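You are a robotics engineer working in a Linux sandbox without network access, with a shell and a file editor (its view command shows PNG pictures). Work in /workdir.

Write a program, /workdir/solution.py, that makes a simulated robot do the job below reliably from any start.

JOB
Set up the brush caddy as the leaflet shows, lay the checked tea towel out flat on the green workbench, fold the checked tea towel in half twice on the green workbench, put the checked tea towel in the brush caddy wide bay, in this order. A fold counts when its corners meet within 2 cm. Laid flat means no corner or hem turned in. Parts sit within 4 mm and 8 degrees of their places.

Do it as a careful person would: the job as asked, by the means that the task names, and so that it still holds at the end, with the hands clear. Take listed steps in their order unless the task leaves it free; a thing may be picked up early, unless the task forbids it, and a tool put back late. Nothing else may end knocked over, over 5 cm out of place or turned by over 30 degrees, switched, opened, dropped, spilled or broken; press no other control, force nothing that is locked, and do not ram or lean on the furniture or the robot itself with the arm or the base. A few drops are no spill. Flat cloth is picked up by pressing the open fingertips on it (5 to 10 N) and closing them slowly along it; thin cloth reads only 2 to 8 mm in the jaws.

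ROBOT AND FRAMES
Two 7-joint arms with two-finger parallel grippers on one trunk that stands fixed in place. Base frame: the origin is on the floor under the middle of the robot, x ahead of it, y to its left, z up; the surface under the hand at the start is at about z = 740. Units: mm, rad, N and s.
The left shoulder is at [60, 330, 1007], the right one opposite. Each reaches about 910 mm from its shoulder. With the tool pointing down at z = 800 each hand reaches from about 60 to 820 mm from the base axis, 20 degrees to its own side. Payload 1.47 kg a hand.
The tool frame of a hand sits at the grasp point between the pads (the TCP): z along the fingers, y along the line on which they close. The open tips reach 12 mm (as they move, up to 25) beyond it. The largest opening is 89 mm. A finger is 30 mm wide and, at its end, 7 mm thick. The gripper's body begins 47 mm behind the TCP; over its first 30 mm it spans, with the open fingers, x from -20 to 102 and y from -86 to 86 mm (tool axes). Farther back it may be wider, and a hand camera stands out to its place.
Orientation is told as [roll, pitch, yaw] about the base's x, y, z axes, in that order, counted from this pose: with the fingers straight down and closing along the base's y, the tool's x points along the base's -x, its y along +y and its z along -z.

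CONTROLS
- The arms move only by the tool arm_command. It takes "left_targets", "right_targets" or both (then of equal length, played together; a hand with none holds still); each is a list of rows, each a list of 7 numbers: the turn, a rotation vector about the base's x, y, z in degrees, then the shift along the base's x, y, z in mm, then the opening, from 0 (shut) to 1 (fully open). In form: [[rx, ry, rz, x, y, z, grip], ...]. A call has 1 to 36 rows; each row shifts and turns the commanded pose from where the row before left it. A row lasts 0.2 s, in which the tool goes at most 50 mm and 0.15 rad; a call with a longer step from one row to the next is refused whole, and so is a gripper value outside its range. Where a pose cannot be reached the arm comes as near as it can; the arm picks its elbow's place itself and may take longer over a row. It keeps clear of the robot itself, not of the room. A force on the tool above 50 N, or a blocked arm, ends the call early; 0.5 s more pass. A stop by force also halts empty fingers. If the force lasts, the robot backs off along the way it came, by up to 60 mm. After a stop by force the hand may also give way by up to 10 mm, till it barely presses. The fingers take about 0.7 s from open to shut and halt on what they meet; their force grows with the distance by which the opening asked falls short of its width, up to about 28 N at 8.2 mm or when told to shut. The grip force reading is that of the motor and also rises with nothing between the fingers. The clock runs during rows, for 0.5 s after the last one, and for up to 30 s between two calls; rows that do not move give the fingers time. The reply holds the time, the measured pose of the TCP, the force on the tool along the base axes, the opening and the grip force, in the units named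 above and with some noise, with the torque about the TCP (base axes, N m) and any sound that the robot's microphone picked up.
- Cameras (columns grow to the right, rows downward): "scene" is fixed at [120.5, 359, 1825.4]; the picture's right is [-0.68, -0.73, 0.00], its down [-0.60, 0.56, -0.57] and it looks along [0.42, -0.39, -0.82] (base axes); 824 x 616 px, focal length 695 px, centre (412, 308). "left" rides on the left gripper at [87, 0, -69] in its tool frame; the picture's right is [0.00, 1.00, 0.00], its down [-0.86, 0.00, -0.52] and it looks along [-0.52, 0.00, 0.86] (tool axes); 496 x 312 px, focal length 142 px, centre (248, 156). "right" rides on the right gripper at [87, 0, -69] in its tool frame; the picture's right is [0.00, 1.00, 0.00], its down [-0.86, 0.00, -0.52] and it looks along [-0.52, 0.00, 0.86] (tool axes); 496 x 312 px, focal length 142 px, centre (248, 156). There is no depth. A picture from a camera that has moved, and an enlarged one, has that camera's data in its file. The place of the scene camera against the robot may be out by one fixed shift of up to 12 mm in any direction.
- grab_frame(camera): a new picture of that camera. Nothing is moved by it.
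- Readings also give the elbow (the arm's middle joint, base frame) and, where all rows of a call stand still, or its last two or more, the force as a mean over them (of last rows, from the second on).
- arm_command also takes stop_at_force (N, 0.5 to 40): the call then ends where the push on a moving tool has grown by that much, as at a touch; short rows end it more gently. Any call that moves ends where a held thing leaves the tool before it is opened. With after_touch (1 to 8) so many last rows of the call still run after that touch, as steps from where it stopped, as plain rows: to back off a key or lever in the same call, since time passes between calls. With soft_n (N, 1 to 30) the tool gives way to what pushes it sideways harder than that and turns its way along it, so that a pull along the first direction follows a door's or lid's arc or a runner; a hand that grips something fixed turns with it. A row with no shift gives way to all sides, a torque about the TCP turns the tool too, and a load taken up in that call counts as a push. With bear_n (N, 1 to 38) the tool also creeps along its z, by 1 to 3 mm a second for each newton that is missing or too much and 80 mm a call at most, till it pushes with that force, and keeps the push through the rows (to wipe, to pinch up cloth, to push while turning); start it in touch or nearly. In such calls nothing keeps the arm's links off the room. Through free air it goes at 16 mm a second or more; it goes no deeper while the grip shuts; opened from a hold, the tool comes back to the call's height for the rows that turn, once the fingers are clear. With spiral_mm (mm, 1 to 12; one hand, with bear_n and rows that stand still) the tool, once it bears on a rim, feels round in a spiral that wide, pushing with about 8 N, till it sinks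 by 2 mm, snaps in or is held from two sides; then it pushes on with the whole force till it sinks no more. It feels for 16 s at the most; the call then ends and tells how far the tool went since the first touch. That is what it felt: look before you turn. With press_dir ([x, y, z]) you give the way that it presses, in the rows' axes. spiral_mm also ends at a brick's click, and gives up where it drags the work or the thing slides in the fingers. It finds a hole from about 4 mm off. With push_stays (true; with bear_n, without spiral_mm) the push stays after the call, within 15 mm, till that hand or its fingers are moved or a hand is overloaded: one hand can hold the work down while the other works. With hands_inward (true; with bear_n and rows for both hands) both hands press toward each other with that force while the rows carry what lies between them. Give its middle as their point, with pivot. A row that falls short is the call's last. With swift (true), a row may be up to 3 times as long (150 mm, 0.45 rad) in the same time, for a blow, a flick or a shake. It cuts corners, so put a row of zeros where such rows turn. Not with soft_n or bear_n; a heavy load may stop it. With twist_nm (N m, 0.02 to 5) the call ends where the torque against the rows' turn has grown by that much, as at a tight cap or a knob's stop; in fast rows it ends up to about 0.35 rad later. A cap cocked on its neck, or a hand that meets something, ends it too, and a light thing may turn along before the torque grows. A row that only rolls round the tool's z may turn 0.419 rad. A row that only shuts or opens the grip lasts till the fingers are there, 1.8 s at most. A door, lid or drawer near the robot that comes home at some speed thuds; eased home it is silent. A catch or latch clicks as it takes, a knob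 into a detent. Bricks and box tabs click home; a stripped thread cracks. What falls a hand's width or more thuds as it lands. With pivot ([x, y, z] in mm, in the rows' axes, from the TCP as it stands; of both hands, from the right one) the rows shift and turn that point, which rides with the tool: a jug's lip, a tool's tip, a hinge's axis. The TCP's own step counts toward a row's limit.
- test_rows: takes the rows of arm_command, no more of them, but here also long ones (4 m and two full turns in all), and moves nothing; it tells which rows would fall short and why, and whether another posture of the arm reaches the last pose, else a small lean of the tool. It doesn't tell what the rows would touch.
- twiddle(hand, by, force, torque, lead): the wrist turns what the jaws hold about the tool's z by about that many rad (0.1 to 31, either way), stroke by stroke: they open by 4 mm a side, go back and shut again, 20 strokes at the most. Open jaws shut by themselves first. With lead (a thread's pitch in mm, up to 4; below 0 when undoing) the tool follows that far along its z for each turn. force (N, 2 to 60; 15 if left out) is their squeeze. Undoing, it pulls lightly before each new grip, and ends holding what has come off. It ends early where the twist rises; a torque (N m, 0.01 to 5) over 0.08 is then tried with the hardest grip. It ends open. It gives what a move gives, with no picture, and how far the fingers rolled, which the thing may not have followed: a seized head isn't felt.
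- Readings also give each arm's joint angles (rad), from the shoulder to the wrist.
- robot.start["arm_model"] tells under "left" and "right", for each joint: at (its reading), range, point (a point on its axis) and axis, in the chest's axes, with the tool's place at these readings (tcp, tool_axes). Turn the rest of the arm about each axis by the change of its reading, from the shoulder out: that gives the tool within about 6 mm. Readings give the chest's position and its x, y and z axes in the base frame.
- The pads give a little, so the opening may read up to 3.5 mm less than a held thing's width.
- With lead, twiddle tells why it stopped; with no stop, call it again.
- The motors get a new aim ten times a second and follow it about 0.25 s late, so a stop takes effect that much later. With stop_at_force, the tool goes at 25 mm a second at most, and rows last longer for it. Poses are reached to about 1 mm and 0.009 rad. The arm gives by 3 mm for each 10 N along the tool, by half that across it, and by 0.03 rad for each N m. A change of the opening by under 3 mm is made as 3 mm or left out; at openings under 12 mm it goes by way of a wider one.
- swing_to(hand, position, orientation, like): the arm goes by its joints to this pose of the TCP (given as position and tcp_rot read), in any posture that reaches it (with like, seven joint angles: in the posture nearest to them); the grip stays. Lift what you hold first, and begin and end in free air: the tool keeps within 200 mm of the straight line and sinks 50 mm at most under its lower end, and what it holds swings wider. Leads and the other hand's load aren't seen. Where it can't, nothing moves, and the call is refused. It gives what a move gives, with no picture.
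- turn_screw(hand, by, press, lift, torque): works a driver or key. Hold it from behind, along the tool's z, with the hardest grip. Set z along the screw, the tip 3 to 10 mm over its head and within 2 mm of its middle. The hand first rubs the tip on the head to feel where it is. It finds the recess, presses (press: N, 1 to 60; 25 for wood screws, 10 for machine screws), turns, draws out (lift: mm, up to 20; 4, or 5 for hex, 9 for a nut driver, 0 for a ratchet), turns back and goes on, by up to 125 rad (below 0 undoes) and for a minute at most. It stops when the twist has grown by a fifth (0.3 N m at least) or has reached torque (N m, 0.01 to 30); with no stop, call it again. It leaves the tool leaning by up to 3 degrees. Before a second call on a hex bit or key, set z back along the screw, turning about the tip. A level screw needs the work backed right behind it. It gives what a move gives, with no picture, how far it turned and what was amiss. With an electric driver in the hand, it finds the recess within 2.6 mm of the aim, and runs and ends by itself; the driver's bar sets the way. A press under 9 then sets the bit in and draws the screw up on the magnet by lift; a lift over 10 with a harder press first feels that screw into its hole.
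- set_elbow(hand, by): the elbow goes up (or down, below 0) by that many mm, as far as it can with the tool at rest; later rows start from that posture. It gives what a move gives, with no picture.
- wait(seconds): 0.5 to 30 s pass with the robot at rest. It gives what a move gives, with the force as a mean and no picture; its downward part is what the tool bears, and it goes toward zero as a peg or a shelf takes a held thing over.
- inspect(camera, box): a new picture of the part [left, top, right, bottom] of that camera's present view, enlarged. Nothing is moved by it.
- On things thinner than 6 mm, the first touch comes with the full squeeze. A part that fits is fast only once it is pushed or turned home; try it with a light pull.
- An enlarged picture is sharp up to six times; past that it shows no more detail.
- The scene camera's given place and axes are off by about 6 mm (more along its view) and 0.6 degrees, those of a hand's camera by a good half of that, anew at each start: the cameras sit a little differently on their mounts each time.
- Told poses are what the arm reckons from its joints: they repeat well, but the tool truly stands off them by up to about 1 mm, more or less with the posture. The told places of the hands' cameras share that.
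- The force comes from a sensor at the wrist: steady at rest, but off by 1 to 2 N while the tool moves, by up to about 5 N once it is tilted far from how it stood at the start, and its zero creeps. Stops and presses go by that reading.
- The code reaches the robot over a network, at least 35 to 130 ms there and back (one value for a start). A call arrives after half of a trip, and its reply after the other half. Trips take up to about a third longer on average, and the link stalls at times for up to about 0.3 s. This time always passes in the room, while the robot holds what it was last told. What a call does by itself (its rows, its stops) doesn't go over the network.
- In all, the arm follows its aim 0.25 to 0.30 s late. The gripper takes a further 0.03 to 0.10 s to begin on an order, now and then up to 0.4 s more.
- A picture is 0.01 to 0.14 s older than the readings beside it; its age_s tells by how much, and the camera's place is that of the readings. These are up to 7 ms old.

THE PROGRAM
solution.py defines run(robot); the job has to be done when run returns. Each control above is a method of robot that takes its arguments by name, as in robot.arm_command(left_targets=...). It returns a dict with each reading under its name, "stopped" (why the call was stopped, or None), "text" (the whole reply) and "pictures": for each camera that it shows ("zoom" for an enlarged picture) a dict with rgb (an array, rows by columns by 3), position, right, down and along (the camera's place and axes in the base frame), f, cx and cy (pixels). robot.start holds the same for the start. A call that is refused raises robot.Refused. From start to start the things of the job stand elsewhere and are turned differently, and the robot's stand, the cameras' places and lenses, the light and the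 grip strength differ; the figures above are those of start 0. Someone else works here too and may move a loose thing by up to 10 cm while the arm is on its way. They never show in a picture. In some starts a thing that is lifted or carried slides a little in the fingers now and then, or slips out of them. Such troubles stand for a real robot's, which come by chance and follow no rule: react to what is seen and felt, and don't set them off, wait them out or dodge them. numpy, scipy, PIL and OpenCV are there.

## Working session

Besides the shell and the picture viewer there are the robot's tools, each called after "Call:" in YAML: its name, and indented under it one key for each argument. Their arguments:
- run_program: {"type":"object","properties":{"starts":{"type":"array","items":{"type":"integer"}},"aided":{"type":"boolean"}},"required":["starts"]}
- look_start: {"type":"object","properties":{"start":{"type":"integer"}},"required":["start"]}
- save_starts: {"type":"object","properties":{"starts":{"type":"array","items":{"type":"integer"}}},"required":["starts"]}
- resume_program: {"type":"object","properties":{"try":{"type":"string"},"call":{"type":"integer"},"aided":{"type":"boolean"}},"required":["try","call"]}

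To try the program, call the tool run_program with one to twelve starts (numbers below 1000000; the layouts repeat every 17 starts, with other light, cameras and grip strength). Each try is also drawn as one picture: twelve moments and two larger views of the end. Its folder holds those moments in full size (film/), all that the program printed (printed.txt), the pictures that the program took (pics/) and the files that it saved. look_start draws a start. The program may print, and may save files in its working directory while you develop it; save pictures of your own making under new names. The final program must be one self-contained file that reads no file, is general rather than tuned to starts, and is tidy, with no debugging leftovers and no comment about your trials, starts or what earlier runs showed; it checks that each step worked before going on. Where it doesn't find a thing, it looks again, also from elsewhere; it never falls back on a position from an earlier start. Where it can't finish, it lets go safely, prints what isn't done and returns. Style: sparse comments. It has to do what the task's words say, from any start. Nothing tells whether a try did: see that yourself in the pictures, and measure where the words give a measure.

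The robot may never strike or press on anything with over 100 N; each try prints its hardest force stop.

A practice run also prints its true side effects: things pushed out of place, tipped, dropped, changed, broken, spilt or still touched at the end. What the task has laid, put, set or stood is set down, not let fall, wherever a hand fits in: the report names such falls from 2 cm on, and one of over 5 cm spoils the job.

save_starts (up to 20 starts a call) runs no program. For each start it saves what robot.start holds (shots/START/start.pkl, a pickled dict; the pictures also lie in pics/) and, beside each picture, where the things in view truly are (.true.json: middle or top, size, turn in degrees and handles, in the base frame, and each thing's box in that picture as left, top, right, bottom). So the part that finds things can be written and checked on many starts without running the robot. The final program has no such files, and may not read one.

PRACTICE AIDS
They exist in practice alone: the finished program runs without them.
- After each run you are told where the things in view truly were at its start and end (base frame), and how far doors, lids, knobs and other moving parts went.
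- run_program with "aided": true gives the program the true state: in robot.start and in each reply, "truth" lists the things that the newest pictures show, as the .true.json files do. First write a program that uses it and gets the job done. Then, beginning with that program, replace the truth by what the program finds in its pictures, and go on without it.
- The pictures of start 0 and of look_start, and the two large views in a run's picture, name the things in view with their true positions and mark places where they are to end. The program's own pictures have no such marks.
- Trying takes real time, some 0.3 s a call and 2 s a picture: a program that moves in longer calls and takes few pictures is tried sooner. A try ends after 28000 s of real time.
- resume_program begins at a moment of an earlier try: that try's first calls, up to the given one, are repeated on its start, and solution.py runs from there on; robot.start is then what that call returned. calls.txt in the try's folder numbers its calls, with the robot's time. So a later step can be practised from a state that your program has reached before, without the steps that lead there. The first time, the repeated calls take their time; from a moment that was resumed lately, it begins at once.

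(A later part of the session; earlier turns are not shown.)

```bash
cd /workdir; cat src/75_spread.py; cat src/80_fold.py
```

```text
# ---------------------------------------------------------------- laying the towel flat

class Spreading(Handling):
    def in_left_reach(self, xy):
        return norm(xy - self.left.chain.shoulder[:2]) < 790

    def draw_out(self, ends):
        """Draws the ends of the heap apart; if the left hand cannot do its part, the right one brings it nearer."""
        length = norm(ends[0].tip - ends[1].tip)
        hands = (self.left, self.right) if self.in_left_reach(ends[0].tip) and length > 170 else (self.right,)
        tracks = {}
        for hand, end, aside, inward in zip(hands, ends, (0, min(length + 110, 380)), (-90, 90)):
            start, goal = end.tip + 12 * end.inward, self.home + [110, -5 - aside]
            yaw, swing = facing(hand, start, heading(end.inward)), np.clip(wrap(inward - heading(end.inward)), -45, 45)
            tracks[hand] = [(start + s * (goal - start), tool(yaw + s * swing)) for s in np.linspace(0, 1, 16)]
        self.rub(tracks, 35)
        return len(hands) == 2

    def hang(self, grips, most):
        span = min(norm(self.left.tip - self.right.tip), most - 60)
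        self.lift(self.pair(grips, span, 110, 325))
        span = self.stretch(grips, most)
        self.shake(self.left, self.right)
        spy(self, "hung")  # DEV
        return span

    def pull_open(self, cloth):
        """Lifts the towel by one layer of its near right corner, shakes it out and lays it down lengthwise."""
        hand, (tip, inward) = self.right, cloth.point(direction(225))
        self.pinch_corner(hand, Corner(tip, [inward] * 2, 0), 25)
        poses = [hand.tip_pose(at(self.home + [110, -aside], BENCH + height), tool(90))
                 for aside, height in ((110, 150), (110, 420), (30, 390), (330, 60), (350, 15))]
        hand.move(hand.leaning(hand.p + 80 * UP, hand.R, hand.p), *poses[:2], speed=30)
        self.shake(hand)
        hand.move(*poses[2:], speed=30)
        self.release(hand)

    def lay(self, span):
        """Lays down the towel that hangs from one hem."""
        far = min(305, self.back - 50 - self.home[0])
        self.draw_on((tool(90), tool(90)), span, 325, ((far, 45, 5), (far - 10, 22, 5), (far - 28, 9, 5)))
        self.release(self.right, self.left, smooth=True)
        self.park_left()

    def unfurl(self, ends):
        """Hangs the towel from two ends; from a diagonal it is laid down as a triangle and taken by a third corner."""
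        left, right = self.left, self.right
        self.pinch_corner(right, ends[1], 25)
        if ends[0].score > -0.3:
            self.pinch_hem(left, ends[0].tip, *sorted(ends[0].hems, key=lambda hem: -hem[0]))
        else:
            self.pinch_corner(left, ends[0], 25)
        grips = tool(120), tool(90)
        span = self.hang(grips, 430)
        if span > 310:
            far = min(300, self.back - 45 - self.home[0])
            self.rig.together(*[self.pair(grips, span - 6, *stop)
                                for stop in ((far, 230), (far - 105, 165), (far - 255, 42), (far - 280, 12))])
            self.release(right)
            head = left.tip[:2]
            cloth = self.look((170, -260), 340)
            tip, inward = cloth.point(unit(perp(cloth.farthest_from(head) - head)))
            if not 190 < norm(tip - head) < 320:
                raise Failed("no corner came free")
            near = [c for c in cloth.corners if c.score > -0.4 and norm(c.tip - tip) < 70 and c.inward @ inward > 0.8]
            corner = max(near, key=lambda c: norm(c.tip - head),
                         default=Corner(tip, [direction(heading(inward) + a) for a in (45, -45)], 0))
            self.pinch_hem(right, corner.tip, *sorted(corner.hems, key=lambda hem: -hem[1]))
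            mark("open")  # DEV
            span = self.hang((tool(90), tool(90)), 340)
        self.lay(span)

    def rehang(self, right, left):
        """Hangs the towel from the corners of its far hem and lays it down anew."""
        self.pinch_hem(self.right, right.tip, *right.hems)
        self.pinch_hem(self.left, left.tip, *left.hems[::-1])
        self.lay(self.hang((tool(90), tool(90)), 340))

    def stroke(self, hand, corner, tip, inward):
        """Where a hand begins and ends when it drags a corner to a new tip and direction."""
        start, end = corner.tip + 34 * corner.inward, tip + 34 * inward
        yaws = sorted((heading(corner.inward) + side for side in (-90, 90)), key=lambda yaw: abs(wrap(yaw - hand.bearing(start) + 180)))
        R = self.stance(hand, [start, end, end - 24 * inward], yaws, 48)
        goal = turn(UP, np.clip(wrap(heading(inward) - heading(corner.inward)), -40, 40)) @ R
        return start, R, end, goal if hand.reaches(at(end - 24 * inward, LOW), goal) else R, inward

    def smooth(self, strokes):
        """Drags corners to their places and strokes them out: one finger holds the cloth while the other opens."""
        for hand, (start, R, *_) in strokes.items():
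            self.hover(hand, start, R, 0)
            self.touch(hand, start, R, 25)
        n = max(len(hand.path((at(end, hand.p[2]), R), speed=10, spin=5)) for hand, (_, _, end, R, _) in strokes.items())
        rows = {}
        for hand, (_, _, end, R, inward) in strokes.items():
            rows[hand] = [hand.row()] + [hand.row(at(end - hand.p[:2], 0) / n, np.degrees(rotvec(R @ hand.R.T)) / n)] * n
            outward = -at(unit(R[:2, 1]), 0) * np.sign(R[:2, 1] @ inward)
            for hand.grip in np.linspace(0, 48, 7)[1:]:
                rows[hand].append(hand.row(4 * outward))
            rows[hand] += [hand.row()] * 2
        self.rig.play(rows, bear_n=4, press_dir=DOWN)
        self.rig.play({hand: self.withdrawal(hand) for hand in strokes})
        self.park_left()

    def smooth_hem(self, cloth, far):
        """Draws the far or the near hem out to the towel's full size."""
        corners, (ahead, aside) = cloth.four(), cloth.axes
        ends, others, out = (corners[::3], corners[1:3], ahead) if far else (corners[1:3], corners[::3], -ahead)
        depth = max(np.mean([c.tip @ out for c in others]) + LENGTH, *(c.tip @ out for c in ends)) + 4
        if far:
            depth += max(self.home[0] - 10 - np.mean([c.tip[0] for c in others]), 0)
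        middle, jobs = np.mean([c.tip @ aside for c in corners]), []
        for corner, side in zip(ends, (aside, -aside)):
            goal = depth * out + max(middle * (side @ aside) + WIDTH / 2 + 7, corner.tip @ side) * side
            goal[0] = np.clip(goal[0], min(corner.tip[0], max(self.scene.front + 10, 240)),
                              max(corner.tip[0], min(self.back - 35, self.home[0] + 325)))
            jobs.append((corner, goal, -unit(side + out)))
            log("SMOOTH", far, corner.tip, goal, corner.score)  # DEV
        try:
            strokes = [{self.right: self.stroke(self.right, *jobs[1]), self.left: self.stroke(self.left, *jobs[0])}]
        except Failed:
            strokes = [{self.right: self.stroke(self.right, *job)} for job in jobs]
        for stroke in strokes:
            self.smooth(stroke)

    def improve(self, cloth, done):
        """Takes the next step toward a flat towel and returns its name."""
        last, flaws = done[-1], cloth.flaws()
        smoothed = sum(1 for _ in itertools.takewhile(lambda step: step in ("far", "near"), done[::-1]))
        if last == "fold" or done[-3:] == ["failed"] * 3:
            mark("pull")  # DEV
            self.pull_open(cloth)
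            return "draw"
        if last in ("unfurl", "rehang", "far", "near") and cloth.share > (0.75, 0.8, 0.94, 0.96, np.inf)[smoothed]:
            if smoothed < 2 or flaws.max() < 3.5:
                far = smoothed == 0 or (smoothed > 1 and flaws[::3].sum() > flaws[1:3].sum())
                mark("far" if far else "near")  # DEV
                self.smooth_hem(cloth, far)
                return "far" if far else "near"
        stuck = cloth.share < 0.75 and [step for step in done if step != "turn"][-2:] == ["rehang"] * 2
        ahead = 0.5 if last == "turn" else -0.1 if "rehang" in done[-5:] else 0.1
        hem = cloth.cleanest_hem(ahead) if cloth.share > 0.55 and not stuck else None
        if hem and done[-3:] != ["turn"] * 3:
            angle = wrap(90 - heading(hem[1].tip - hem[0].tip))
            log("HEM", hem[0].tip, hem[0].score, hem[1].tip, hem[1].score, angle)  # DEV
            if abs(angle) < 30 and self.in_left_reach(hem[1].tip) and last != "failed":
                mark("rehang")  # DEV
                self.rehang(*hem)
                return "rehang"
            mark("turn")  # DEV
            self.turn_round(cloth, np.clip(angle, -100, 100), np.minimum(self.home + [140, -150], 425))
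            return "turn"
        ends = cloth.ends()
        log("ENDS", *[v for c in ends for v in (c.tip, c.score)])  # DEV
        if last != "draw" or not self.in_left_reach(ends[0].tip):
            mark("draw")  # DEV
            return "draw" if self.draw_out(ends) else "fetch"
        mark("tri")  # DEV
        self.unfurl(ends)
        return "unfurl"

    def spread(self, state):
        """Returns the towel as seen lying flat; state is "heap" or "fold"."""
        done = [state]
        for _ in range(50):
            cloth = self.look()
            log("FOUR", cloth.share, cloth.flaws(), done[-1])  # DEV
            if cloth.share >= 0.975 and cloth.flaws().max() < 1 + 0.1 * done.count("rehang"):
                return cloth
            if self.rig.reply["clock"] > TRUTH.get("until", 1e9): break  # DEV
            try:
                done.append(self.improve(cloth, done))
            except Failed as trouble:
                log("TROUBLE", trouble)  # DEV
                print(f"Looking again: {trouble}.")
                done.append("failed")
                self.let_go()
        raise Failed("the towel does not lie flat")


# ---------------------------------------------------------------- folding and stowing

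class Towel(Spreading):
    def fold_across(self, cloth):
        """Lifts the towel by the middles of its side hems and draws both halves onto the bench together."""
        corners = np.array([corner.tip for corner in cloth.four()])
        left, right = corners[:2].mean(0), corners[2:].mean(0)
        across, grips = unit(right - left), (tool(90), tool(270))
        for hand, middle, inward in ((self.right, right, -across), (self.left, left, across)):
            xy = middle + 16 * inward
            self.pinch_layers(hand, xy, self.stance(hand, [xy, xy + 15 * inward], [heading(-inward)], 43), 1.5)
        self.lift(self.pair(grips, norm(right - left) - 60, 130, 182))
        span = self.stretch(grips, 340)
        spy(self, "halves")  # DEV
        self.draw_on(grips, span, 182, ((140, 18, 5), (152, 9, 5)))
        self.release(self.right, self.left)
        self.park_left()

    def fold_again(self, cloth):
        """The same with the strip, which lies along x."""
        corners = cloth.quad()
        left, right = corners[:2].mean(0), corners[2:].mean(0)
        aside, pitches = unit(left - right), (-30, 10)
        self.pinch_layers(self.right, right + 16 * aside, tool(heading(aside), pitches[1]), 2.9)
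        self.pinch_layers(self.left, left - 16 * aside, tool(heading(aside), pitches[0]), 1.5)
        grips, span = [tool(90, pitch) for pitch in pitches], norm(self.left.tip - self.right.tip)
        self.lift(self.pair(grips, span, 130, 165, aside=-105), 60)
        spy(self, "quarters")  # DEV
        self.draw_on(grips, span, 165, ((136, 18, 18), (148, 9, 18)), -105)
        self.release(self.right, self.left)
        self.park_left()

    def push_aside(self, cloth, y):
        """Drags the folded towel to the right of y."""
        by = y - cloth.outline[:, 1].max()
        if by < 0:
            self.rub({self.right: [(cloth.centre + [0, s * by - 35], tool(180)) for s in np.linspace(0, 1, 16)]})

    def scoop(self, edge, inward, yaw, depth=70):
        """Gathers all layers from an edge: the outer finger sweeps in while the inner one stands on the cloth."""
        hand, opening = self.right, depth + 6
        xy, R = edge + inward * (opening / 2 - 6), turn(at(perp(inward), 0), -3) @ tool(yaw)
        self.hover(hand, xy, R, opening)
        self.touch(hand, xy, R, 20)
        rows = [hand.row()] * 2
        for hand.grip in np.linspace(opening, 14, 13)[1:]:
            rows.append(hand.row(at(inward, 0) * (opening - 14) / 24))
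        hand.play(rows + hand.grip_rows(0) + [hand.row()] * 2, bear_n=12, press_dir=DOWN)
        log("SCOOP", hand.opening, hand.p)  # DEV

    def stow(self, cloth):
        """Carries the folded towel by its far edge and draws it into the wide bay, over the near rim."""
        hand, caddy = self.right, self.scene.caddy
        corners, side = cloth.quad(), np.sign(direction(caddy.yaw)[1])
        inward = unit(perp(corners[0] - corners[3]))
        self.scoop((corners[0] + corners[3]) / 2, inward, heading(inward) - 90 * side)
        bay, away, R = caddy.point([Caddy.BAY, 0, 0])[:2], direction(caddy.yaw - 90 * side), tool(caddy.yaw)

        def over(ahead, height):
            return hand.tip_pose(at(bay + ahead * away, BENCH + height), R)

        hand.move(at(hand.p, BENCH + 200), hand.leaning(at(hand.p, BENCH + 330), hand.R, hand.p), speed=25)
        self.check_hold(hand)
        hand.move(over(-115, 305), over(-115, 130), speed=20)
        self.rig.wait(1.0)
        self.check_hold(hand)
        spy(self, "over bay")  # DEV
        hand.move(over(-115, 100), over(-85, 78), over(-40, 55), over(5, 32), over(18, Caddy.FLOOR + 14), speed=15)
        hand.shift([0, 0, -25], stop_at_force=2.5)
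        rows = [hand.row()]
        for hand.grip in np.linspace(14, 60, 7)[1:]:
            rows.append(hand.row(at(away, 0) * 3.8))
        hand.play(rows + [hand.row()], bear_n=4, press_dir=DOWN)
        hand.move(hand.p + 30 * UP, hand.p + 220 * UP, speed=30)
```

```bash
cd /workdir; cat src/00_head.py src/10_kin.py src/20_motion.py
```

```text
"""Sets up the brush caddy, then spreads, folds and stows the tea towel. Units: mm, degrees, N."""
import copy
import itertools

import cv2
import numpy as np
from scipy import ndimage
from scipy.optimize import least_squares
from scipy.spatial.transform import Rotation
from scipy.special import expit

UP = np.array([0.0, 0.0, 1.0])
TOOL_DOWN = np.diag([-1.0, 1.0, -1.0])
FULL_OPENING = 88.8
CAMERA = np.array([87.0, 0.0, -69.0])


class Failed(Exception):
    """A step that did not work."""


def norm(v):
    return float(np.linalg.norm(v))


def unit(v):
    v = np.asarray(v, float)
    return v / max(norm(v), 1e-9)


def at(xy, z):
    return np.array([xy[0], xy[1], z], float)


def heading(v):
    return float(np.degrees(np.arctan2(v[1], v[0])))


def direction(angle):
    return np.array([np.cos(np.radians(angle)), np.sin(np.radians(angle))])


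def perp(v):
    return np.array([-v[1], v[0]])


def wrap(angle, period=360.0):
    return (angle + period / 2) % period - period / 2


def turn(axis, angle):
    return cv2.Rodrigues(unit(axis) * np.radians(angle))[0]


def rotvec(R):
    return Rotation.from_matrix(R).as_rotvec()


def tool(yaw, pitch=0.0, roll=0.0):
    """Fingers down, the camera behind them as seen along yaw; pitch swings the tips forward, roll to the left."""
    return turn(UP, yaw) @ turn([0, 1, 0], -pitch) @ turn([1, 0, 0], roll) @ TOOL_DOWN


def split_pose(R):
    """An orientation as a lean of the fingers from the vertical (rotation vector) and a yaw."""
    axis = np.cross(-UP, R[:, 2])
    lean = unit(axis) * np.arctan2(norm(axis), -R[2, 2])
    return lean, heading(-(cv2.Rodrigues(-lean)[0] @ R)[:, 0])


def join_pose(lean, yaw):
    return cv2.Rodrigues(np.asarray(lean, float))[0] @ tool(yaw)


# ---------------------------------------------------------------- kinematics

JOINT_ROOM = np.array([0.2, 0.2, 0.2, 0.62, 0.3, 0.2, 0.2])


class Chain:
    """Forward and inverse kinematics of one arm, in the base frame."""

    def __init__(self, start, side):
        model = start["arm_model"][side]
        axes, origin = np.array(start["chest axes"]).T, np.array(start["chest position"])
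        self.zero = np.array(model["at"])
        self.low, self.high = np.array(model["range"]).T
        self.points = np.array(model["point"]) @ axes.T + origin
        self.axes = np.array([unit(a) for a in model["axis"]]) @ axes.T
        self.tcp = axes @ np.array(model["tcp"]) + origin
        self.frame = axes @ np.array(model["tool_axes"]).T
        self.shoulder = self.points[0]
        self.sign = np.sign(self.axes[0][2])

    def forward(self, q):
        R, t = np.eye(3), np.zeros(3)
        points, axes = np.zeros((7, 3)), np.zeros((7, 3))
        for i in range(7):
            points[i], axes[i] = R @ self.points[i] + t, R @ self.axes[i]
            step = cv2.Rodrigues(axes[i] * (q[i] - self.zero[i]))[0]
            R, t = step @ R, step @ (t - points[i]) + points[i]
        return R @ self.tcp + t, R @ self.frame, points, axes

    def track(self, q, p, R, rounds=40, swivel=0.0):
        """Joint angles near q for a pose, with the elbow kept up; None if it is out of reach."""
        q = np.array(q, float)
        for n in range(rounds):
            now, frame, points, axes = self.forward(q)
            error = np.r_[(p - now) / 300, cv2.Rodrigues(R @ frame.T)[0].ravel()]
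            if n > 2 and norm(error) < 0.003:
                return q
            J = np.vstack([np.cross(axes, now - points).T / 300, axes.T])
            inverse = J.T @ np.linalg.inv(J @ J.T + 1e-3 * np.eye(6))
            step = inverse @ error
            if n < 6:
                step -= (np.eye(7) - inverse @ J)[:, 2] * 0.4 * (q[2] - swivel)
            q += step * min(1.0, 0.4 / max(np.abs(step).max(), 1e-9))
        return None

    def posture(self, p, R, swivel=0.0):
        """The elbow-up posture for a pose, whatever the joint limits; None if it is out of reach."""
        q = np.array([self.sign * np.radians(heading(p - self.shoulder)), 0.0, 0, 1.7, 0, 1.2, 0])
        q[6] -= self.sign * np.radians(wrap(split_pose(R)[1] - split_pose(self.forward(q)[1])[1]))
        q = self.track(q, p, R, 60, swivel)
        if q is not None:
            q[[4, 6]] = wrap(q[[4, 6]], 2 * np.pi)
        return q

    def solve(self, p, R, swivel=0.0):
        """The same, but only if it leaves every joint some room."""
        q = self.posture(np.asarray(p, float), R, swivel)
        if q is None or np.any(q < self.low + JOINT_ROOM) or np.any(q > self.high - np.minimum(JOINT_ROOM, 0.3)):
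            return None
        return q


# ---------------------------------------------------------------- motion

class Hand:
    """One arm with its gripper and camera."""

    def __init__(self, rig, side):
        self.rig, self.side = rig, side
        self.chain = Chain(rig.reply, side)
        self.grip = FULL_OPENING if self.opening > 85 else self.opening
        self.grip = 0.0 if self.read("grip_force") > 15 else self.grip  # DEV
        self.lens = Lens()

    def read(self, name):
        return self.rig.reply[f"{self.side}_{name}"]

    @property
    def p(self):
        return np.array(self.read("position"), float)

    @property
    def R(self):
        return Rotation.from_euler("xyz", self.read("tcp_rot")).as_matrix() @ TOOL_DOWN

    @property
    def tip(self):
        return self.p + TIP * self.R[:, 2]

    @property
    def yaw(self):
        return split_pose(self.R)[1]

    @property
    def q(self):
        return np.array(self.read("joint angles"), float)

    @property
    def opening(self):
        return float(self.read("opening"))

    @property
    def force(self):
        return np.array(self.rig.reply.get(f"{self.side}_mean force", self.read("wrist_force")), float)

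    @property
    def moment(self):
        return np.array(self.read("moment"), float)

    def bearing(self, p):
        return heading(np.asarray(p)[:2] - self.chain.shoulder[:2])

    def reaches(self, p, R):
        return self.chain.solve(np.asarray(p, float), R) is not None

    def leaning(self, p, R, pivot, rise=0.0):
        """The pose leant about a pivot just enough to reach it, and that much higher; unchanged if no lean helps."""
        axis = at(-perp(direction(self.bearing(pivot))), 0)
        far = norm(pivot[:2] - self.chain.shoulder[:2]) > 450
        for angle in range(0, 67, 3) if far else range(0, -43, -3):
            lean = turn(axis, angle)
            pose = pivot + lean @ (p - pivot), lean @ R
            if self.reaches(*pose) and (not rise or self.reaches(pose[0] + rise * UP, pose[1])):
                return pose
        return p, R

    def pose(self, p, yaw, rise=0.0):
        """A pose at p with the fingers down, as nearly as the arm's reach allows."""
        p = np.asarray(p, float)
        return self.leaning(p, tool(yaw), p, rise)

    def tip_pose(self, tip, R, rise=0.0):
        """The pose that has the fingertips at a place, leant as far as the arm's reach needs."""
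        return self.leaning(tip - TIP * R[:, 2], R, tip, rise)

    def allows(self, p, yaw):
        """The yaw nearest to the one given that the wrist can take at p."""
        off = wrap(yaw - self.bearing(p))
        return yaw - off + np.copysign(max(abs(off), 24), off)

    def leg(self, start, end, q, speed, spin):
        """Poses along a straight line, turning the way round that the wrist allows."""
        (p0, R0), (p1, R1) = start, end
        (lean0, yaw0), (lean1, yaw1) = split_pose(R0), split_pose(R1)
        short = wrap(yaw1 - yaw0)
        best = None
        for swing in (short, short - np.copysign(360, short)):
            angle = abs(swing) + np.degrees(norm(lean1 - lean0))
            n = max(1, int(np.ceil(max(norm(p1 - p0) / speed, angle / spin) - 1e-6)))
            poses = [(p0 + (p1 - p0) * s, join_pose(lean0 + (lean1 - lean0) * s, yaw0 + swing * s))
                     for s in np.arange(1, n + 1) / n]
            now, slack = q, 1.0
            for pose in poses:
                after = self.chain.track(now, *pose)
                now = now if after is None else after
                slack = min(slack, np.pi - 0.09 - np.abs(now[[4, 6]]).max())
            if best is None or slack > max(best[0] + 0.05, -0.02):
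                best = slack, poses, now
            if slack > -0.02:
                break
        return best[1], best[2]

    def path(self, *stops, speed=45.0, spin=8.0):
        """The poses, row by row, through the stops: points, or (point, orientation) pairs."""
        poses, q = [(self.p, self.R)], self.chain.posture(self.p, self.R)
        if q is None:
            q = self.q
        q[6] = self.q[6] + wrap(q[6] - self.q[6], 2 * np.pi)
        for stop in stops:
            p, R = stop if isinstance(stop, tuple) else (stop, poses[-1][1])
            more, q = self.leg(poses[-1], (np.asarray(p, float), R), q, speed, spin)
            poses += more
        return poses

    def rows(self, *stops, speed=45.0, spin=8.0, grip=None):
        if grip is not None:
            self.grip = grip
        poses = self.path(*stops, speed=speed, spin=spin)
        return [self.row(b[0] - a[0], np.degrees(rotvec(b[1] @ a[1].T))) for a, b in zip(poses, poses[1:])]

    def row(self, shift=(0, 0, 0), spin=(0, 0, 0)):
        return [*map(float, spin), *map(float, shift), float(np.clip(self.grip / FULL_OPENING, 0, 1))]

    def play(self, rows, **options):
        return self.rig.play({self: rows}, **options)

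    def move(self, *stops, speed=45.0, spin=8.0, grip=None, **options):
        return self.play(self.rows(*stops, speed=speed, spin=spin, grip=grip), **options)

    def travel(self, p, R):
        """Goes to a pose in free air, by a swing of the whole arm where straight rows will not do."""
        self.move((p, R))
        if abs(self.q[2]) > 0.6:
            self.raise_elbow()
        if not self.is_at(p, R):
            self.move((p, R))
        if not self.is_at(p, R):
            self.move(self.leaning(at(self.p, max(self.p[2], BENCH + 280)), self.R, self.p))
            self.swing(*self.leaning(at(p, max(p[2], BENCH + 280)), R, p))
            self.move((p, R))
        if not self.is_at(p, R):
            raise Failed(f"the {self.side} hand did not get to its place")

    def raise_elbow(self):
        try:
            self.rig.reply = self.rig.robot.set_elbow(hand=self.side, by=200)
        except self.rig.robot.Refused as e:
            log("elbow refused", e)  # DEV
            return
        log_reply(self.rig.reply, {self: []}, {"elbow": self.q.tolist()})  # DEV

    def is_at(self, p, R):
        return norm(self.p - p) < 5 and norm(rotvec(R @ self.R.T)) < 0.06

    def swing(self, p, R, swivel=0.0):
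        """Goes through free air into the elbow-up posture for a pose."""
        like = self.chain.solve(p, R, swivel)
        like = self.chain.solve(p, R) if like is None else like
        if like is None:
            return False
        try:
            self.rig.reply = self.rig.robot.swing_to(
                hand=self.side, position=[float(x) for x in p], like=[float(x) for x in like],
                orientation=[float(x) for x in Rotation.from_matrix(R @ TOOL_DOWN).as_euler("xyz")])
        except self.rig.robot.Refused as e:
            log("swing refused", e)  # DEV
            return False
        log_reply(self.rig.reply, {self: []}, {"swing": self.q.tolist()})  # DEV
        return True

    def shift(self, by, speed=45.0, **options):
        n = max(1, int(np.ceil(norm(by) / speed)))
        return self.play([self.row(np.asarray(by, float) / n)] * n, **options)

    def grip_rows(self, opening, steps=1):
        rows = []
        for self.grip in np.linspace(min(self.grip, self.opening) if opening < self.grip else self.opening,
                                     opening, steps + 1)[1:]:
            rows.append(self.row())
        return rows

    def set_grip(self, opening, steps=1):
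        return self.play(self.grip_rows(opening, steps) + [self.row()])

    def picture(self, box=None):
        return self.rig.picture(self.side, box)


class Rig:
    """The robot with its latest readings."""

    def __init__(self, robot):
        self.robot, self.reply = robot, robot.start
        self.left, self.right = Hand(self, "left"), Hand(self, "right")
        self.hands = {"left": self.left, "right": self.right}

    def play(self, rows, **options):
        """Plays the rows of one or both hands; returns why they were cut short, if they were."""
        n = max(len(r) for r in rows.values())
        rows = {hand: r + [hand.row()] * (n - len(r)) for hand, r in rows.items()}
        for i in range(0, n, 36):
            self.reply = self.robot.arm_command(**{f"{h.side}_targets": r[i:i + 36] for h, r in rows.items()}, **options)
            log_reply(self.reply, rows, options)  # DEV
            if self.reply["stopped"]:
                return self.reply["stopped"]
        return None

    def together(self, *stops, speed=40.0):
        """Takes both hands through stops, each a pair (left, right) of (fingertip place, orientation)."""
        hands = self.left, self.right
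        rows, poses, now = {h: [] for h in hands}, [(h.p, h.R) for h in hands], [(h.tip, h.R) for h in hands]
        for stop in stops:
            pieces = int(np.ceil(max(norm(b[0] - a[0]) for a, b in zip(now, stop)) / (3 * speed) + 1e-6))
            for s in np.arange(1, pieces + 1) / pieces:
                goals = [h.tip_pose(a[0] + s * (b[0] - a[0]), cv2.Rodrigues(s * rotvec(b[1] @ a[1].T))[0] @ a[1])
                         for h, a, b in zip(hands, now, stop)]
                log("DUET", [(h.reaches(*g), int(np.degrees(norm(split_pose(g[1])[0])))) for h, g in zip(hands, goals)], (lambda a, b: np.linalg.norm(a[:, None] - b, axis=-1).min())(*[p + gripper(0) @ R.T for p, R in goals]))  # DEV
                steps = [(b[0] - a[0], np.degrees(rotvec(b[1] @ a[1].T))) for a, b in zip(poses, goals)]
                n = int(np.ceil(max(max(norm(shift) / speed, norm(spin) / 7.5, 0.5) for shift, spin in steps)))
                for hand, (shift, spin) in zip(hands, steps):
                    rows[hand] += [hand.row(shift / n, spin / n)] * n
                poses = goals
            now = stop
        if self.play(rows) or any(norm(h.p - pose[0]) > 15 for h, pose in zip(hands, poses)):
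            raise Failed("the hands did not get to their places")

    def wait(self, seconds=0.5):
        self.reply = self.robot.wait(seconds=seconds)

    def picture(self, camera, box=None):
        if box is None:
            reply = self.robot.grab_frame(camera=camera)
        else:
            reply = self.robot.inspect(camera=camera, box=[int(b) for b in box])
        data = reply["pictures"][camera if box is None else "zoom"]
        note_truth(reply, data, camera, self)  # DEV
        return View(data, self.hands[camera].lens if camera in self.hands else None)
```

```bash
cd /workdir; cat src/55_assembly.py src/57_room.py; cat exp/g0.py exp/v1.py exp/v2.py
```

```text
# ---------------------------------------------------------------- setting up the caddy

TRIES = 10
# The leaflet's steps: a part, the place of its foot in the caddy and how deep it goes in.
STEPS = ([(tube, (Caddy.PEGS, v, Caddy.FLOOR), 14) for tube, v in zip(TUBES, Caddy.ROW)]
         + [(brush, (Caddy.PEGS, v, Caddy.PEG_TOP), 61) for brush, v in zip(BRUSHES, Caddy.ROW)]
         + [(STICK, (Caddy.HOLES, v, Caddy.FLOOR), 20) for v in Caddy.ROW]
         + [(HANDLE, (Caddy.SLOT, 0, Caddy.FLOOR), 33)])


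def shift_between(old, new):
    """The level motion (p, R) that takes a thing to where it is seen now."""
    swing = new.yaw - old.yaw if isinstance(old, Flat) else 0 if old.upright else heading(new.axis) - heading(old.axis)
    R = turn(UP, swing)
    a, b = (thing.point([0, 0, 0]) if isinstance(thing, Flat) else thing.head if thing.upright else thing.centre
            for thing in (old, new))
    return at(b - R @ a, 0), R


def shifted(pose, motion):
    return motion[0] + motion[1] @ pose[0], motion[1] @ pose[1]


class Assembly:
    def __init__(self, scene):
        self.scene, self.hands = scene, list(scene.rig.hands.values())
        self.done, self.offsets = [], {}
        self.load = None

    def seat(self, step):
        return step[0].standing(self.scene.caddy, step[1])

    def parts(self, but=None):
        return [self.seat(step) for step in self.done if step is not but] + [part for part in self.scene.loose if part is not but]

    def blocks(self, but=None):
        return self.scene.blocks(self.parts(but))

    def clear_view(self, view, thing, but):
        """The view less the other parts that stand in front of a thing."""
        distance = norm((thing.centre - view.eye)[:2])
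        return view.without([part.hull() for part in self.parts(but) if 8 < norm((part.centre - thing.centre)[:2])
                             and norm((part.centre - view.eye)[:2]) < distance + 10])

    def take_stock(self):
        scene = self.scene
        space = scene.survey()
        kinds = [step[0] for step in STEPS if step not in self.done]
        scene.loose = []
        for kind in dict.fromkeys(kinds):
            scene.loose += scene.find_parts(space, kind, kinds.count(kind), self.parts())
        return len(scene.loose) == len(kinds)

    def holds(self, hand, part):
        return part.width - 4.5 < hand.opening < part.width + 3

    def pick(self, move):
        """Grips a part where a close look shows it."""
        hand, part = self.scene.use(move.hand), move.part
        hand.grip = part.width + SPARE
        carry(hand, (move.pick[0] + HOVER * UP, move.pick[1]), self.blocks())
        TRUTH["tag"] = "pick"  # DEV
        view = self.clear_view(close_view(hand, part.hull()), part, part)
        if isinstance(part, Handle):
            seen, sure = part.fitted([view], 3.0, 1.0, 0.3)
        else:
            seen, sure = part.fitted([view], 7.0, 1.0, 0.3, (35 * (part.upright and part.length > 100), 0))
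        log("PICK", part.name, sure, seen.centre - part.centre, seen.axis * 100, true_miss(seen))  # DEV
        note(kind="pick", part=part, seen=seen)  # DEV
        if sure < 0.2:
            if not self.scene.is_doubted(part):
                self.scene.doubted.append(part.centre)
                raise Failed(f"the {part.name} is no longer there")
            seen = part
        p, R = shifted(move.pick, shift_between(part, seen))
        hand.move((p + 32 * UP, R))
        if hand.move(p, stop_at_force=4):
            hand.move(p + HOVER * UP)
            raise Failed(f"something is in the way of the {part.name}")
        hand.set_grip(max(part.width - 9, 0))
        if not self.holds(hand, part):
            self.let_go(hand, part)
            raise Failed(f"the fingers missed the {part.name}")
        self.load = move, (p, R)
        hand.move(p + HOVER * UP, speed=20)

    def let_go(self, hand, part):
        hand.set_grip(part.width + SPARE, 2)
        self.load = None
        hand.move(hand.p + HOVER * UP, speed=25)

    def put_back(self):
        move, (p, R) = self.load
        if self.holds(move.hand, move.part):
            carry(move.hand, (p + HOVER * UP, R), self.blocks(move.part), move.load())
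            move.hand.move(p - 3 * UP, stop_at_force=8 if isinstance(move.part, Handle) else 3)
        self.let_go(move.hand, move.part)

    def pass_rim(self, hand, p):
        """Eases the handle past the rim; where an end lands on it, tries again a little toward the other end."""
        along, rim = at(direction(self.scene.caddy.yaw + 90), 0), p[2] + Caddy.RIM - Caddy.FLOOR
        step, free = 0.0, hand.moment
        for attempt in range(1, 11):
            for depth in (3, 6, 9):
                landed = hand.move(at(hand.p, rim - depth), speed=1.5, stop_at_force=2.5) or norm(hand.moment - free) > 0.1
                log("MOMENT", depth, (hand.moment - free) * 100)  # DEV
                if landed:
                    break
            else:
                return
            on_jaws = hand.p[2] > rim + 7.5
            hand.shift(-0.8 * UP)
            pressed = hand.moment
            hand.shift(4 * UP)
            lever = np.cross(UP, pressed - hand.moment) @ along
            log("RIM", hand.p - p, pressed - hand.moment, lever)  # DEV
            if on_jaws:
                hand.shift(np.cross(UP, along) * 1.5 * attempt * (-1) ** attempt)
            else:
                step = -np.sign(lever) * (0.8 if lever * step > 0 else 1.4)
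                hand.shift(step * along)

    def foot_error(self, hand, rod, view):
        """How far the foot of a held rod, whose height is known, has swung aside in the fingers."""
        points, tangents, signs = rod.contours(view, (0, 0), rod)
        pads, closing = hand.p + 14 * hand.R[:, 2], hand.R[:, 1]

        def moved(points, x):
            return pads + (points - pads) @ turn(closing, x[0]).T + x[1] * closing + x[2] * np.cross(closing, UP) + x[3] * UP

        fits = [refine([view], lambda x, _: (moved(points, x), tangents, signs), [tilt, 0, 0, 0], [4, 2, 1.5, 0.7], (4, 3, 1.8, 1.2))
                for tilt in (0, -4, 4)]
        x, share = max(fits, key=lambda fit: fit[1] - 0.004 * abs(fit[0][0]))
        log("FOOT", x, share, moved(rod.foot, x) - rod.foot)  # DEV
        return at(moved(rod.foot, x) - rod.foot, 0) * (share > 0.5)

    def put(self, move, depth):
        hand, scene, held = move.hand, self.scene, move.part
        planned, slid = scene.caddy, 0.0
        carry(hand, (move.place[0] + (max(depth, 14) + SPARE + 4) * UP, move.place[1]), self.blocks(held), move.load())
        for attempt in range(5):
            if not self.holds(hand, held):
                raise Failed(f"the {held.name} slipped out")
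            TRUTH["tag"] = "put"  # DEV
            now = move.carried().moved(-slid * UP, np.eye(3))
            view = close_view(hand, move.goal.hull() * [1, 1, 0] + (BENCH + 25) * UP, 65)
            caddy, share = scene.caddy.fitted([view.without([part.hull() for part in self.parts(held) + [now]])], 3.0, 0.6, 0.3)
            log("PUT", held.name, share, caddy.xy - scene.caddy.xy, caddy.yaw - scene.caddy.yaw, true_miss(now))  # DEV
            note(kind="put", caddy=caddy, before=scene.caddy, nominal=now)  # DEV
            if share < 0.3:
                raise Failed("the caddy is no longer there")
            scene.caddy = caddy
            p, R = shifted(move.place, shift_between(planned, caddy))
            if attempt and isinstance(held, Rod):
                p -= self.foot_error(hand, now, view) + (0, 0, 2, -2, 0)[attempt] * np.cross(R[:, 1], UP)
            hand.move((at(p, min(hand.p[2], p[2] + depth + 10)), R))
            if isinstance(held, Handle):
                self.pass_rim(hand, p + slid * UP)
            if depth:
                hand.move(at(hand.p, p[2] + depth - 5), speed=2.5, stop_at_force=7) or hand.move(at(hand.p, p[2] - 6), stop_at_force=7)
            else:
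                hand.move(p - 6 * UP, stop_at_force=3)
            log("SHORT", hand.p - p)  # DEV
            if depth and hand.p[2] - p[2] > 5:
                stuck = hand.p[2] - p[2] > depth - (13 if isinstance(held, Handle) else 2)
                if not stuck or attempt == 4:
                    hand.play([hand.row()] * 4, bear_n=10, press_dir=[0, 0, -1], **({"spiral_mm": 4} if stuck else {}))
                    log("PRESS", hand.p - p)  # DEV
            short = hand.p[2] - p[2]
            if short < (max(depth - 4, 10) if isinstance(held, Rod) else 6):
                self.let_go(hand, held)
                return move.goal.moved(*shift_between(planned, caddy))
            if isinstance(held, Handle) and short < 20:
                hand.move(at(hand.p, p[2] + depth + 20), speed=15)
                break
            slid = float(np.clip(short - depth, 0, 12))
            hand.move(at(hand.p, p[2] + depth + slid + 6))
        raise Failed(f"the {held.name} does not go in")

    def is_home(self, hand, handle):
        """Presses on the handle's top, near each end, and feels whether it is down on the floor."""
        hand.grip = 0
        for _ in range(2):
            proud = []
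            for u in (32, -32):
                p = handle.point([u, 0, 90 + TIP])
                R = tool(handle.yaw + 180 * (abs(wrap(handle.yaw - hand.yaw)) > 90))
                p, R = hand.leaning(p, R, p - TIP * UP, 70)
                carry(hand, (p + 25 * UP, R), self.blocks())
                hand.move(p - 6 * UP, stop_at_force=6)
                proud.append(hand.p[2] - p[2])
                hand.move(p + 70 * UP)
            log("PROUD", np.array(proud))  # DEV
            if max(proud) < 4.5:
                return True
        return False

    def moves(self, part, step):
        """A way to its seat: straight there, or else by way of the bay, where it can be gripped anew."""
        caddy, blocks, seat, depth = self.scene.caddy, self.blocks(part), self.seat(step), step[2]
        direct = plan_move(self.hands, part, seat, depth, blocks)
        if direct or isinstance(part, Handle):
            return direct and (direct.cost, direct, depth)
        middle = caddy.point([Caddy.BAY, 0, Caddy.FLOOR])
        rests = [part.placed(middle + part.length / 2 * UP)]
        for yaw in (180, 270, 90, 225, 135) if not part.upright else ():
            axis = at(direction(caddy.yaw + yaw), 0)
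            rests.append(part.placed(middle + part.radius * UP - (70 - part.length / 2) * axis, axis))
        for rest in rests:
            first = plan_move(self.hands, part, rest, 0, blocks)
            second = first and plan_move(self.hands, rest, seat, depth, blocks)
            if second:
                return 10 + first.cost + second.cost, first, 0
        return None

    def seated(self, views, step):
        seat = self.seat(step)
        views = [self.clear_view(view, seat, step) for view in views]
        if isinstance(seat, Handle):
            seen, sure = seat.fitted(views, 2.0, 1.0, 4.0)
        else:
            seen, sure = seat.fitted(views, 3.0, 4.0, 4.0, (step[2] * (not seat.bore), 0))
        log("CHECK", seat.name, sure, seen.centre - seat.centre, seen.axis * 100, true_miss(seat))  # DEV
        note(kind="check", seat=seat, seen=seen)  # DEV
        if step[0] in BRUSHES:
            self.offsets[step] = at(seen.head - seat.head, 0)
        return sure > 0.2 and norm(seen.centre - seat.centre) < 7 and abs(seen.centre[2] - seat.centre[2]) < 4

    def look_over(self, steps):
        """Keeps as done those of the steps whose parts are seen in their seats."""
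        scene, views = self.scene, []
        hand, target = scene.use(scene.rig.right), scene.caddy.point([85, 0, 70])
        TRUTH["tag"] = "over"  # DEV
        for ahead in (-60, 90):
            look_down(hand, target + at(direction(scene.caddy.yaw) * ahead, 0), 300, hand.bearing(target) + 180)
            views.append(close_view(hand, scene.caddy.point(grid([30, 155], [-100, 100], [8, 120])), 10))
        self.done = steps
        scene.caddy = scene.caddy.fitted([view.without([part.hull() for part in self.parts()]) for view in views], 4.0, 1.5, 0.5)[0]
        self.done = [step for step in steps if self.seated(views, step)]

    def centre_brushes(self):
        """Slides the brushes that stand off the middle of their tubes back to it."""
        for step, offset in self.offsets.items():
            seat = self.seat(step)
            move = step in self.done and norm(offset) > 2.2 and plan_move(self.hands, seat, seat, 0, self.blocks(step))
            if move:
                log("CENTRE", seat.name, offset)  # DEV
                hand, (p, R) = self.scene.use(move.hand), move.place
                hand.grip = seat.width + SPARE
                carry(hand, (p + offset + HOVER * UP, R), self.blocks())
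                if not hand.move(p + offset, stop_at_force=4):
                    hand.set_grip(seat.width - 9, 2)
                    hand.move(hand.p + 1.5 * UP, p + 1.5 * UP)
                    hand.shift(-4 * UP, speed=1, stop_at_force=2)
                self.let_go(hand, seat)

    def do(self, step):
        scene = self.scene
        for _ in range(3):
            ways = [way for way in (self.moves(part, step) for part in scene.loose if part.name == step[0].name) if way]
            if not ways:
                raise Failed(f"no {step[0].name} is in sight and in reach")
            _, move, depth = min(ways, key=lambda way: way[0])
            log("MOVE", step[0].name, move.hand.side, move.cost, depth)  # DEV
            self.pick(move)
            rest = self.put(move, depth)
            scene.loose.remove(move.part)
            if isinstance(rest, Handle) and not self.is_home(move.hand, rest):
                raise Failed("the handle does not sit right")
            if depth:
                self.done.append(step)
                TRUTH["tag"] = "check"  # DEV
                if not self.seated([close_view(move.hand, self.seat(step).hull())], step):
                    self.look_over(self.done)
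                if step not in self.done:
                    raise Failed(f"the {step[0].name} does not sit right")
                return
            scene.loose.append(rest)
        raise Failed(f"the {step[0].name} cannot be brought to its place")

    def run(self):
        """Returns the names of the parts that are not in place."""
        tried = []
        for attempt in range(TRIES):
            try:
                if self.load:
                    self.put_back()
                if not self.take_stock():
                    if tried:
                        self.look_over(tried)
                    if not self.take_stock() and attempt < TRIES - 3:
                        raise Failed("not all parts are in sight")
                for step in STEPS:
                    if step not in self.done:
                        tried += [step] * (step not in tried)
                        self.do(step)
                self.look_over(self.done)
                self.centre_brushes()
                if len(self.done) == len(STEPS):
                    break
            except Failed as trouble:
                log("TROUBLE", trouble)  # DEV
                print(f"Looking again: {trouble}.")
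        return [step[0].name for step in STEPS if step not in self.done]


# ---------------------------------------------------------------- making room

class Room:
    """Slides the caddy and the board to the left, to make room for the towel, and back again."""
    SIDE = -190.0
    # Where each is gripped, the tool's yaw against its own and the width between the fingers.
    HOLDS = {"caddy": ((-153, 0, 14 + TIP), 90, 4), "board": ((-50, 14, 16 + TIP), 180, 34)}

    def __init__(self, scene):
        self.scene = scene
        self.moved = dict.fromkeys(self.HOLDS, 0.0)

    def find(self, name):
        scene = self.scene
        for _ in range(3):
            thing, hand = getattr(scene, name), scene.use(scene.rig.right)
            if thing:
                look_down(hand, thing.point([0, 0, 0]), 330, hand.bearing(thing.xy) + 180)
                view = close_view(hand, thing.point(grid([-155, 155], [-80, 80], 20)), 20)
                seen, share = thing.fitted([view], 8.0, 2.0, 0.5)
                log("ROOM", name, share, seen.xy, seen.yaw, seen.xy - thing.xy)  # DEV
                if share > 0.28:
                    setattr(scene, name, seen)
                    return seen
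            scene.survey()
        raise Failed(f"the {name} is not to be seen")

    def slide(self, name, thing, by):
        local, yaw, width = self.HOLDS[name]
        p = thing.point(local)
        poses = [(hand, tool(thing.yaw + yaw + flip)) for hand in self.scene.rig.hands.values() for flip in (0, 180)]
        others = np.array([b for other in self.scene.furniture() if other is not thing for b in other.blocks()]
                          + [block(self.scene.caddy.point([95, 0, 0]), (55, 95), BENCH + 155, self.scene.caddy.yaw)])
        poses = [(hand, R) for hand, R in poses if abs(wrap(split_pose(R)[1] - hand.bearing(p))) > 35
                 and all(hand.reaches(p + shift, R) for shift in ([0, by, 0], [0, by, 150], [0, 0, 150], [0, 0, 0]))]
        if not poses:
            raise Failed(f"the {name} is out of reach")
        hand, R = max(poses, key=lambda pose: min(clearance(p + gripper(width + 20) @ pose[1].T, others), 30)
                      - abs(norm(p[:2] - pose[0].chain.shoulder[:2]) - 450) / 20)
        self.scene.use(hand).move(hand.leaning(at(hand.p, max(hand.p[2], CRUISE)), hand.R, hand.p), grip=width + 20)
        hand.travel(*hand.leaning(at(p, CRUISE), R, p))
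        hand.move((p + 40 * UP, R))
        if not hand.move(p, stop_at_force=4):
            hand.set_grip(max(width - 9, 0))
            if width - 4 < hand.opening < width + 4:
                hand.shift([0, by, 0], speed=12)
                self.moved[name] += hand.p[1] - p[1]
                thing.xy = thing.xy + (hand.p - p)[:2]
            hand.set_grip(width + 20, 2)
        hand.move(hand.p + 50 * UP, hand.leaning(at(hand.p, CRUISE), R, hand.p))

    def arrange(self, wanted):
        for name in self.HOLDS:
            for _ in range(4):
                thing = self.find(name)
                by = wanted(name, thing)
                if abs(by) < 12:
                    break
                self.slide(name, thing, by)
            else:
                raise Failed(f"the {name} does not move")

    def make(self):
        def wanted(name, thing):
            u, v, du, dv, _ = thing.SOLID[0]
            ys = thing.point(grid([-du, du], [-dv, dv], 0))[:, 1]
            return max(min(self.SIDE + 50 * (name == "caddy") - ys.min(), self.scene.left_edge - 8 - ys.max()), 0)

        self.arrange(wanted)

    def restore(self):
        self.arrange(lambda name, thing: -self.moved[name])


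def guard(fn):
    def run(robot):
        try: fn(robot)
        except Exception as e:
            import traceback
            print("FAILED",repr(e)); log("FAILED",repr(e)); log(traceback.format_exc())
    return run
def begin(robot):
    if robot.start['clock']>1:
        rig,S,R=load_state(robot); robot.start['pictures']={k:robot.grab_frame(camera=k)['pictures'][k] for k in ('left','right')}
    else:
        rig=Rig(robot); S=Scene(rig); A=Assembly(S); R=Room(S)
        print("LEFT", A.run())
        R.make(); save_state(S,R)
    return rig,S,R,Towel(S)
def opened(): return TRUTH['checked tea towel']['lies_open']
def close(T,xy,h=230):
    hand=T.right; T.rise(hand,150); eye=at(xy,BENCH+h); hand.travel(*hand.leaning(*eye_at(eye,tool(180,-13)),eye)); TRUTH['tag']='close'
    zoom(hand,at(xy,BENCH)+grid([-90,90],[-100,100],0),5); TRUTH['tag']=''; true_towel()
def say(label):
    t=TRUTH['checked tea towel']; C=np.array(t['own_corners']); D=np.linalg.norm(C[:,None]-C,axis=-1)[np.triu_indices(4,1)]
    log("SAY",label,t['lies_open'],D.round().astype(int).tolist(),(C[:,2]-740).round().astype(int).tolist())
def folds(T,cl):
    say('flat')
    mark('fold1'); T.fold_across(cl); cl=T.look(); say('fold1 %d %d'%cl.box()[2:])
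    mark('spin'); T.turn_round(cl,180-heading(cl.box()[1]),T.home+[155,-155]); cl=T.look(); say('spin %d %d'%cl.box()[2:])
    mark('fold2'); T.fold_again(cl); cl=T.look(); close(T,cl.centre); say('fold2 %d %d'%cl.box()[2:]); return cl
def finish(rig,S,R,T,cl):
    mark('restore'); T.push_aside(cl,S.caddy.xy[1]-R.moved['caddy']-185); R.restore(); T.park_left(); cl=T.look(); say('before')
    mark('stow'); T.stow(cl); close(T,S.caddy.point([Caddy.BAY,0,0])[:2],330); say('stowed')
@guard
def run(robot):
    rig,S,R,T=begin(robot); t0=rig.reply['clock']; TRUTH['until']=t0+620; state='heap'
    while True:
        cl=T.spread(state); state='fold'
        try: cl=folds(T,cl)
        except Failed as e: log("TROUBLE",e); T.let_go(); continue
        if rig.reply['clock']>t0+400: break
    finish(rig,S,R,T,cl)
```

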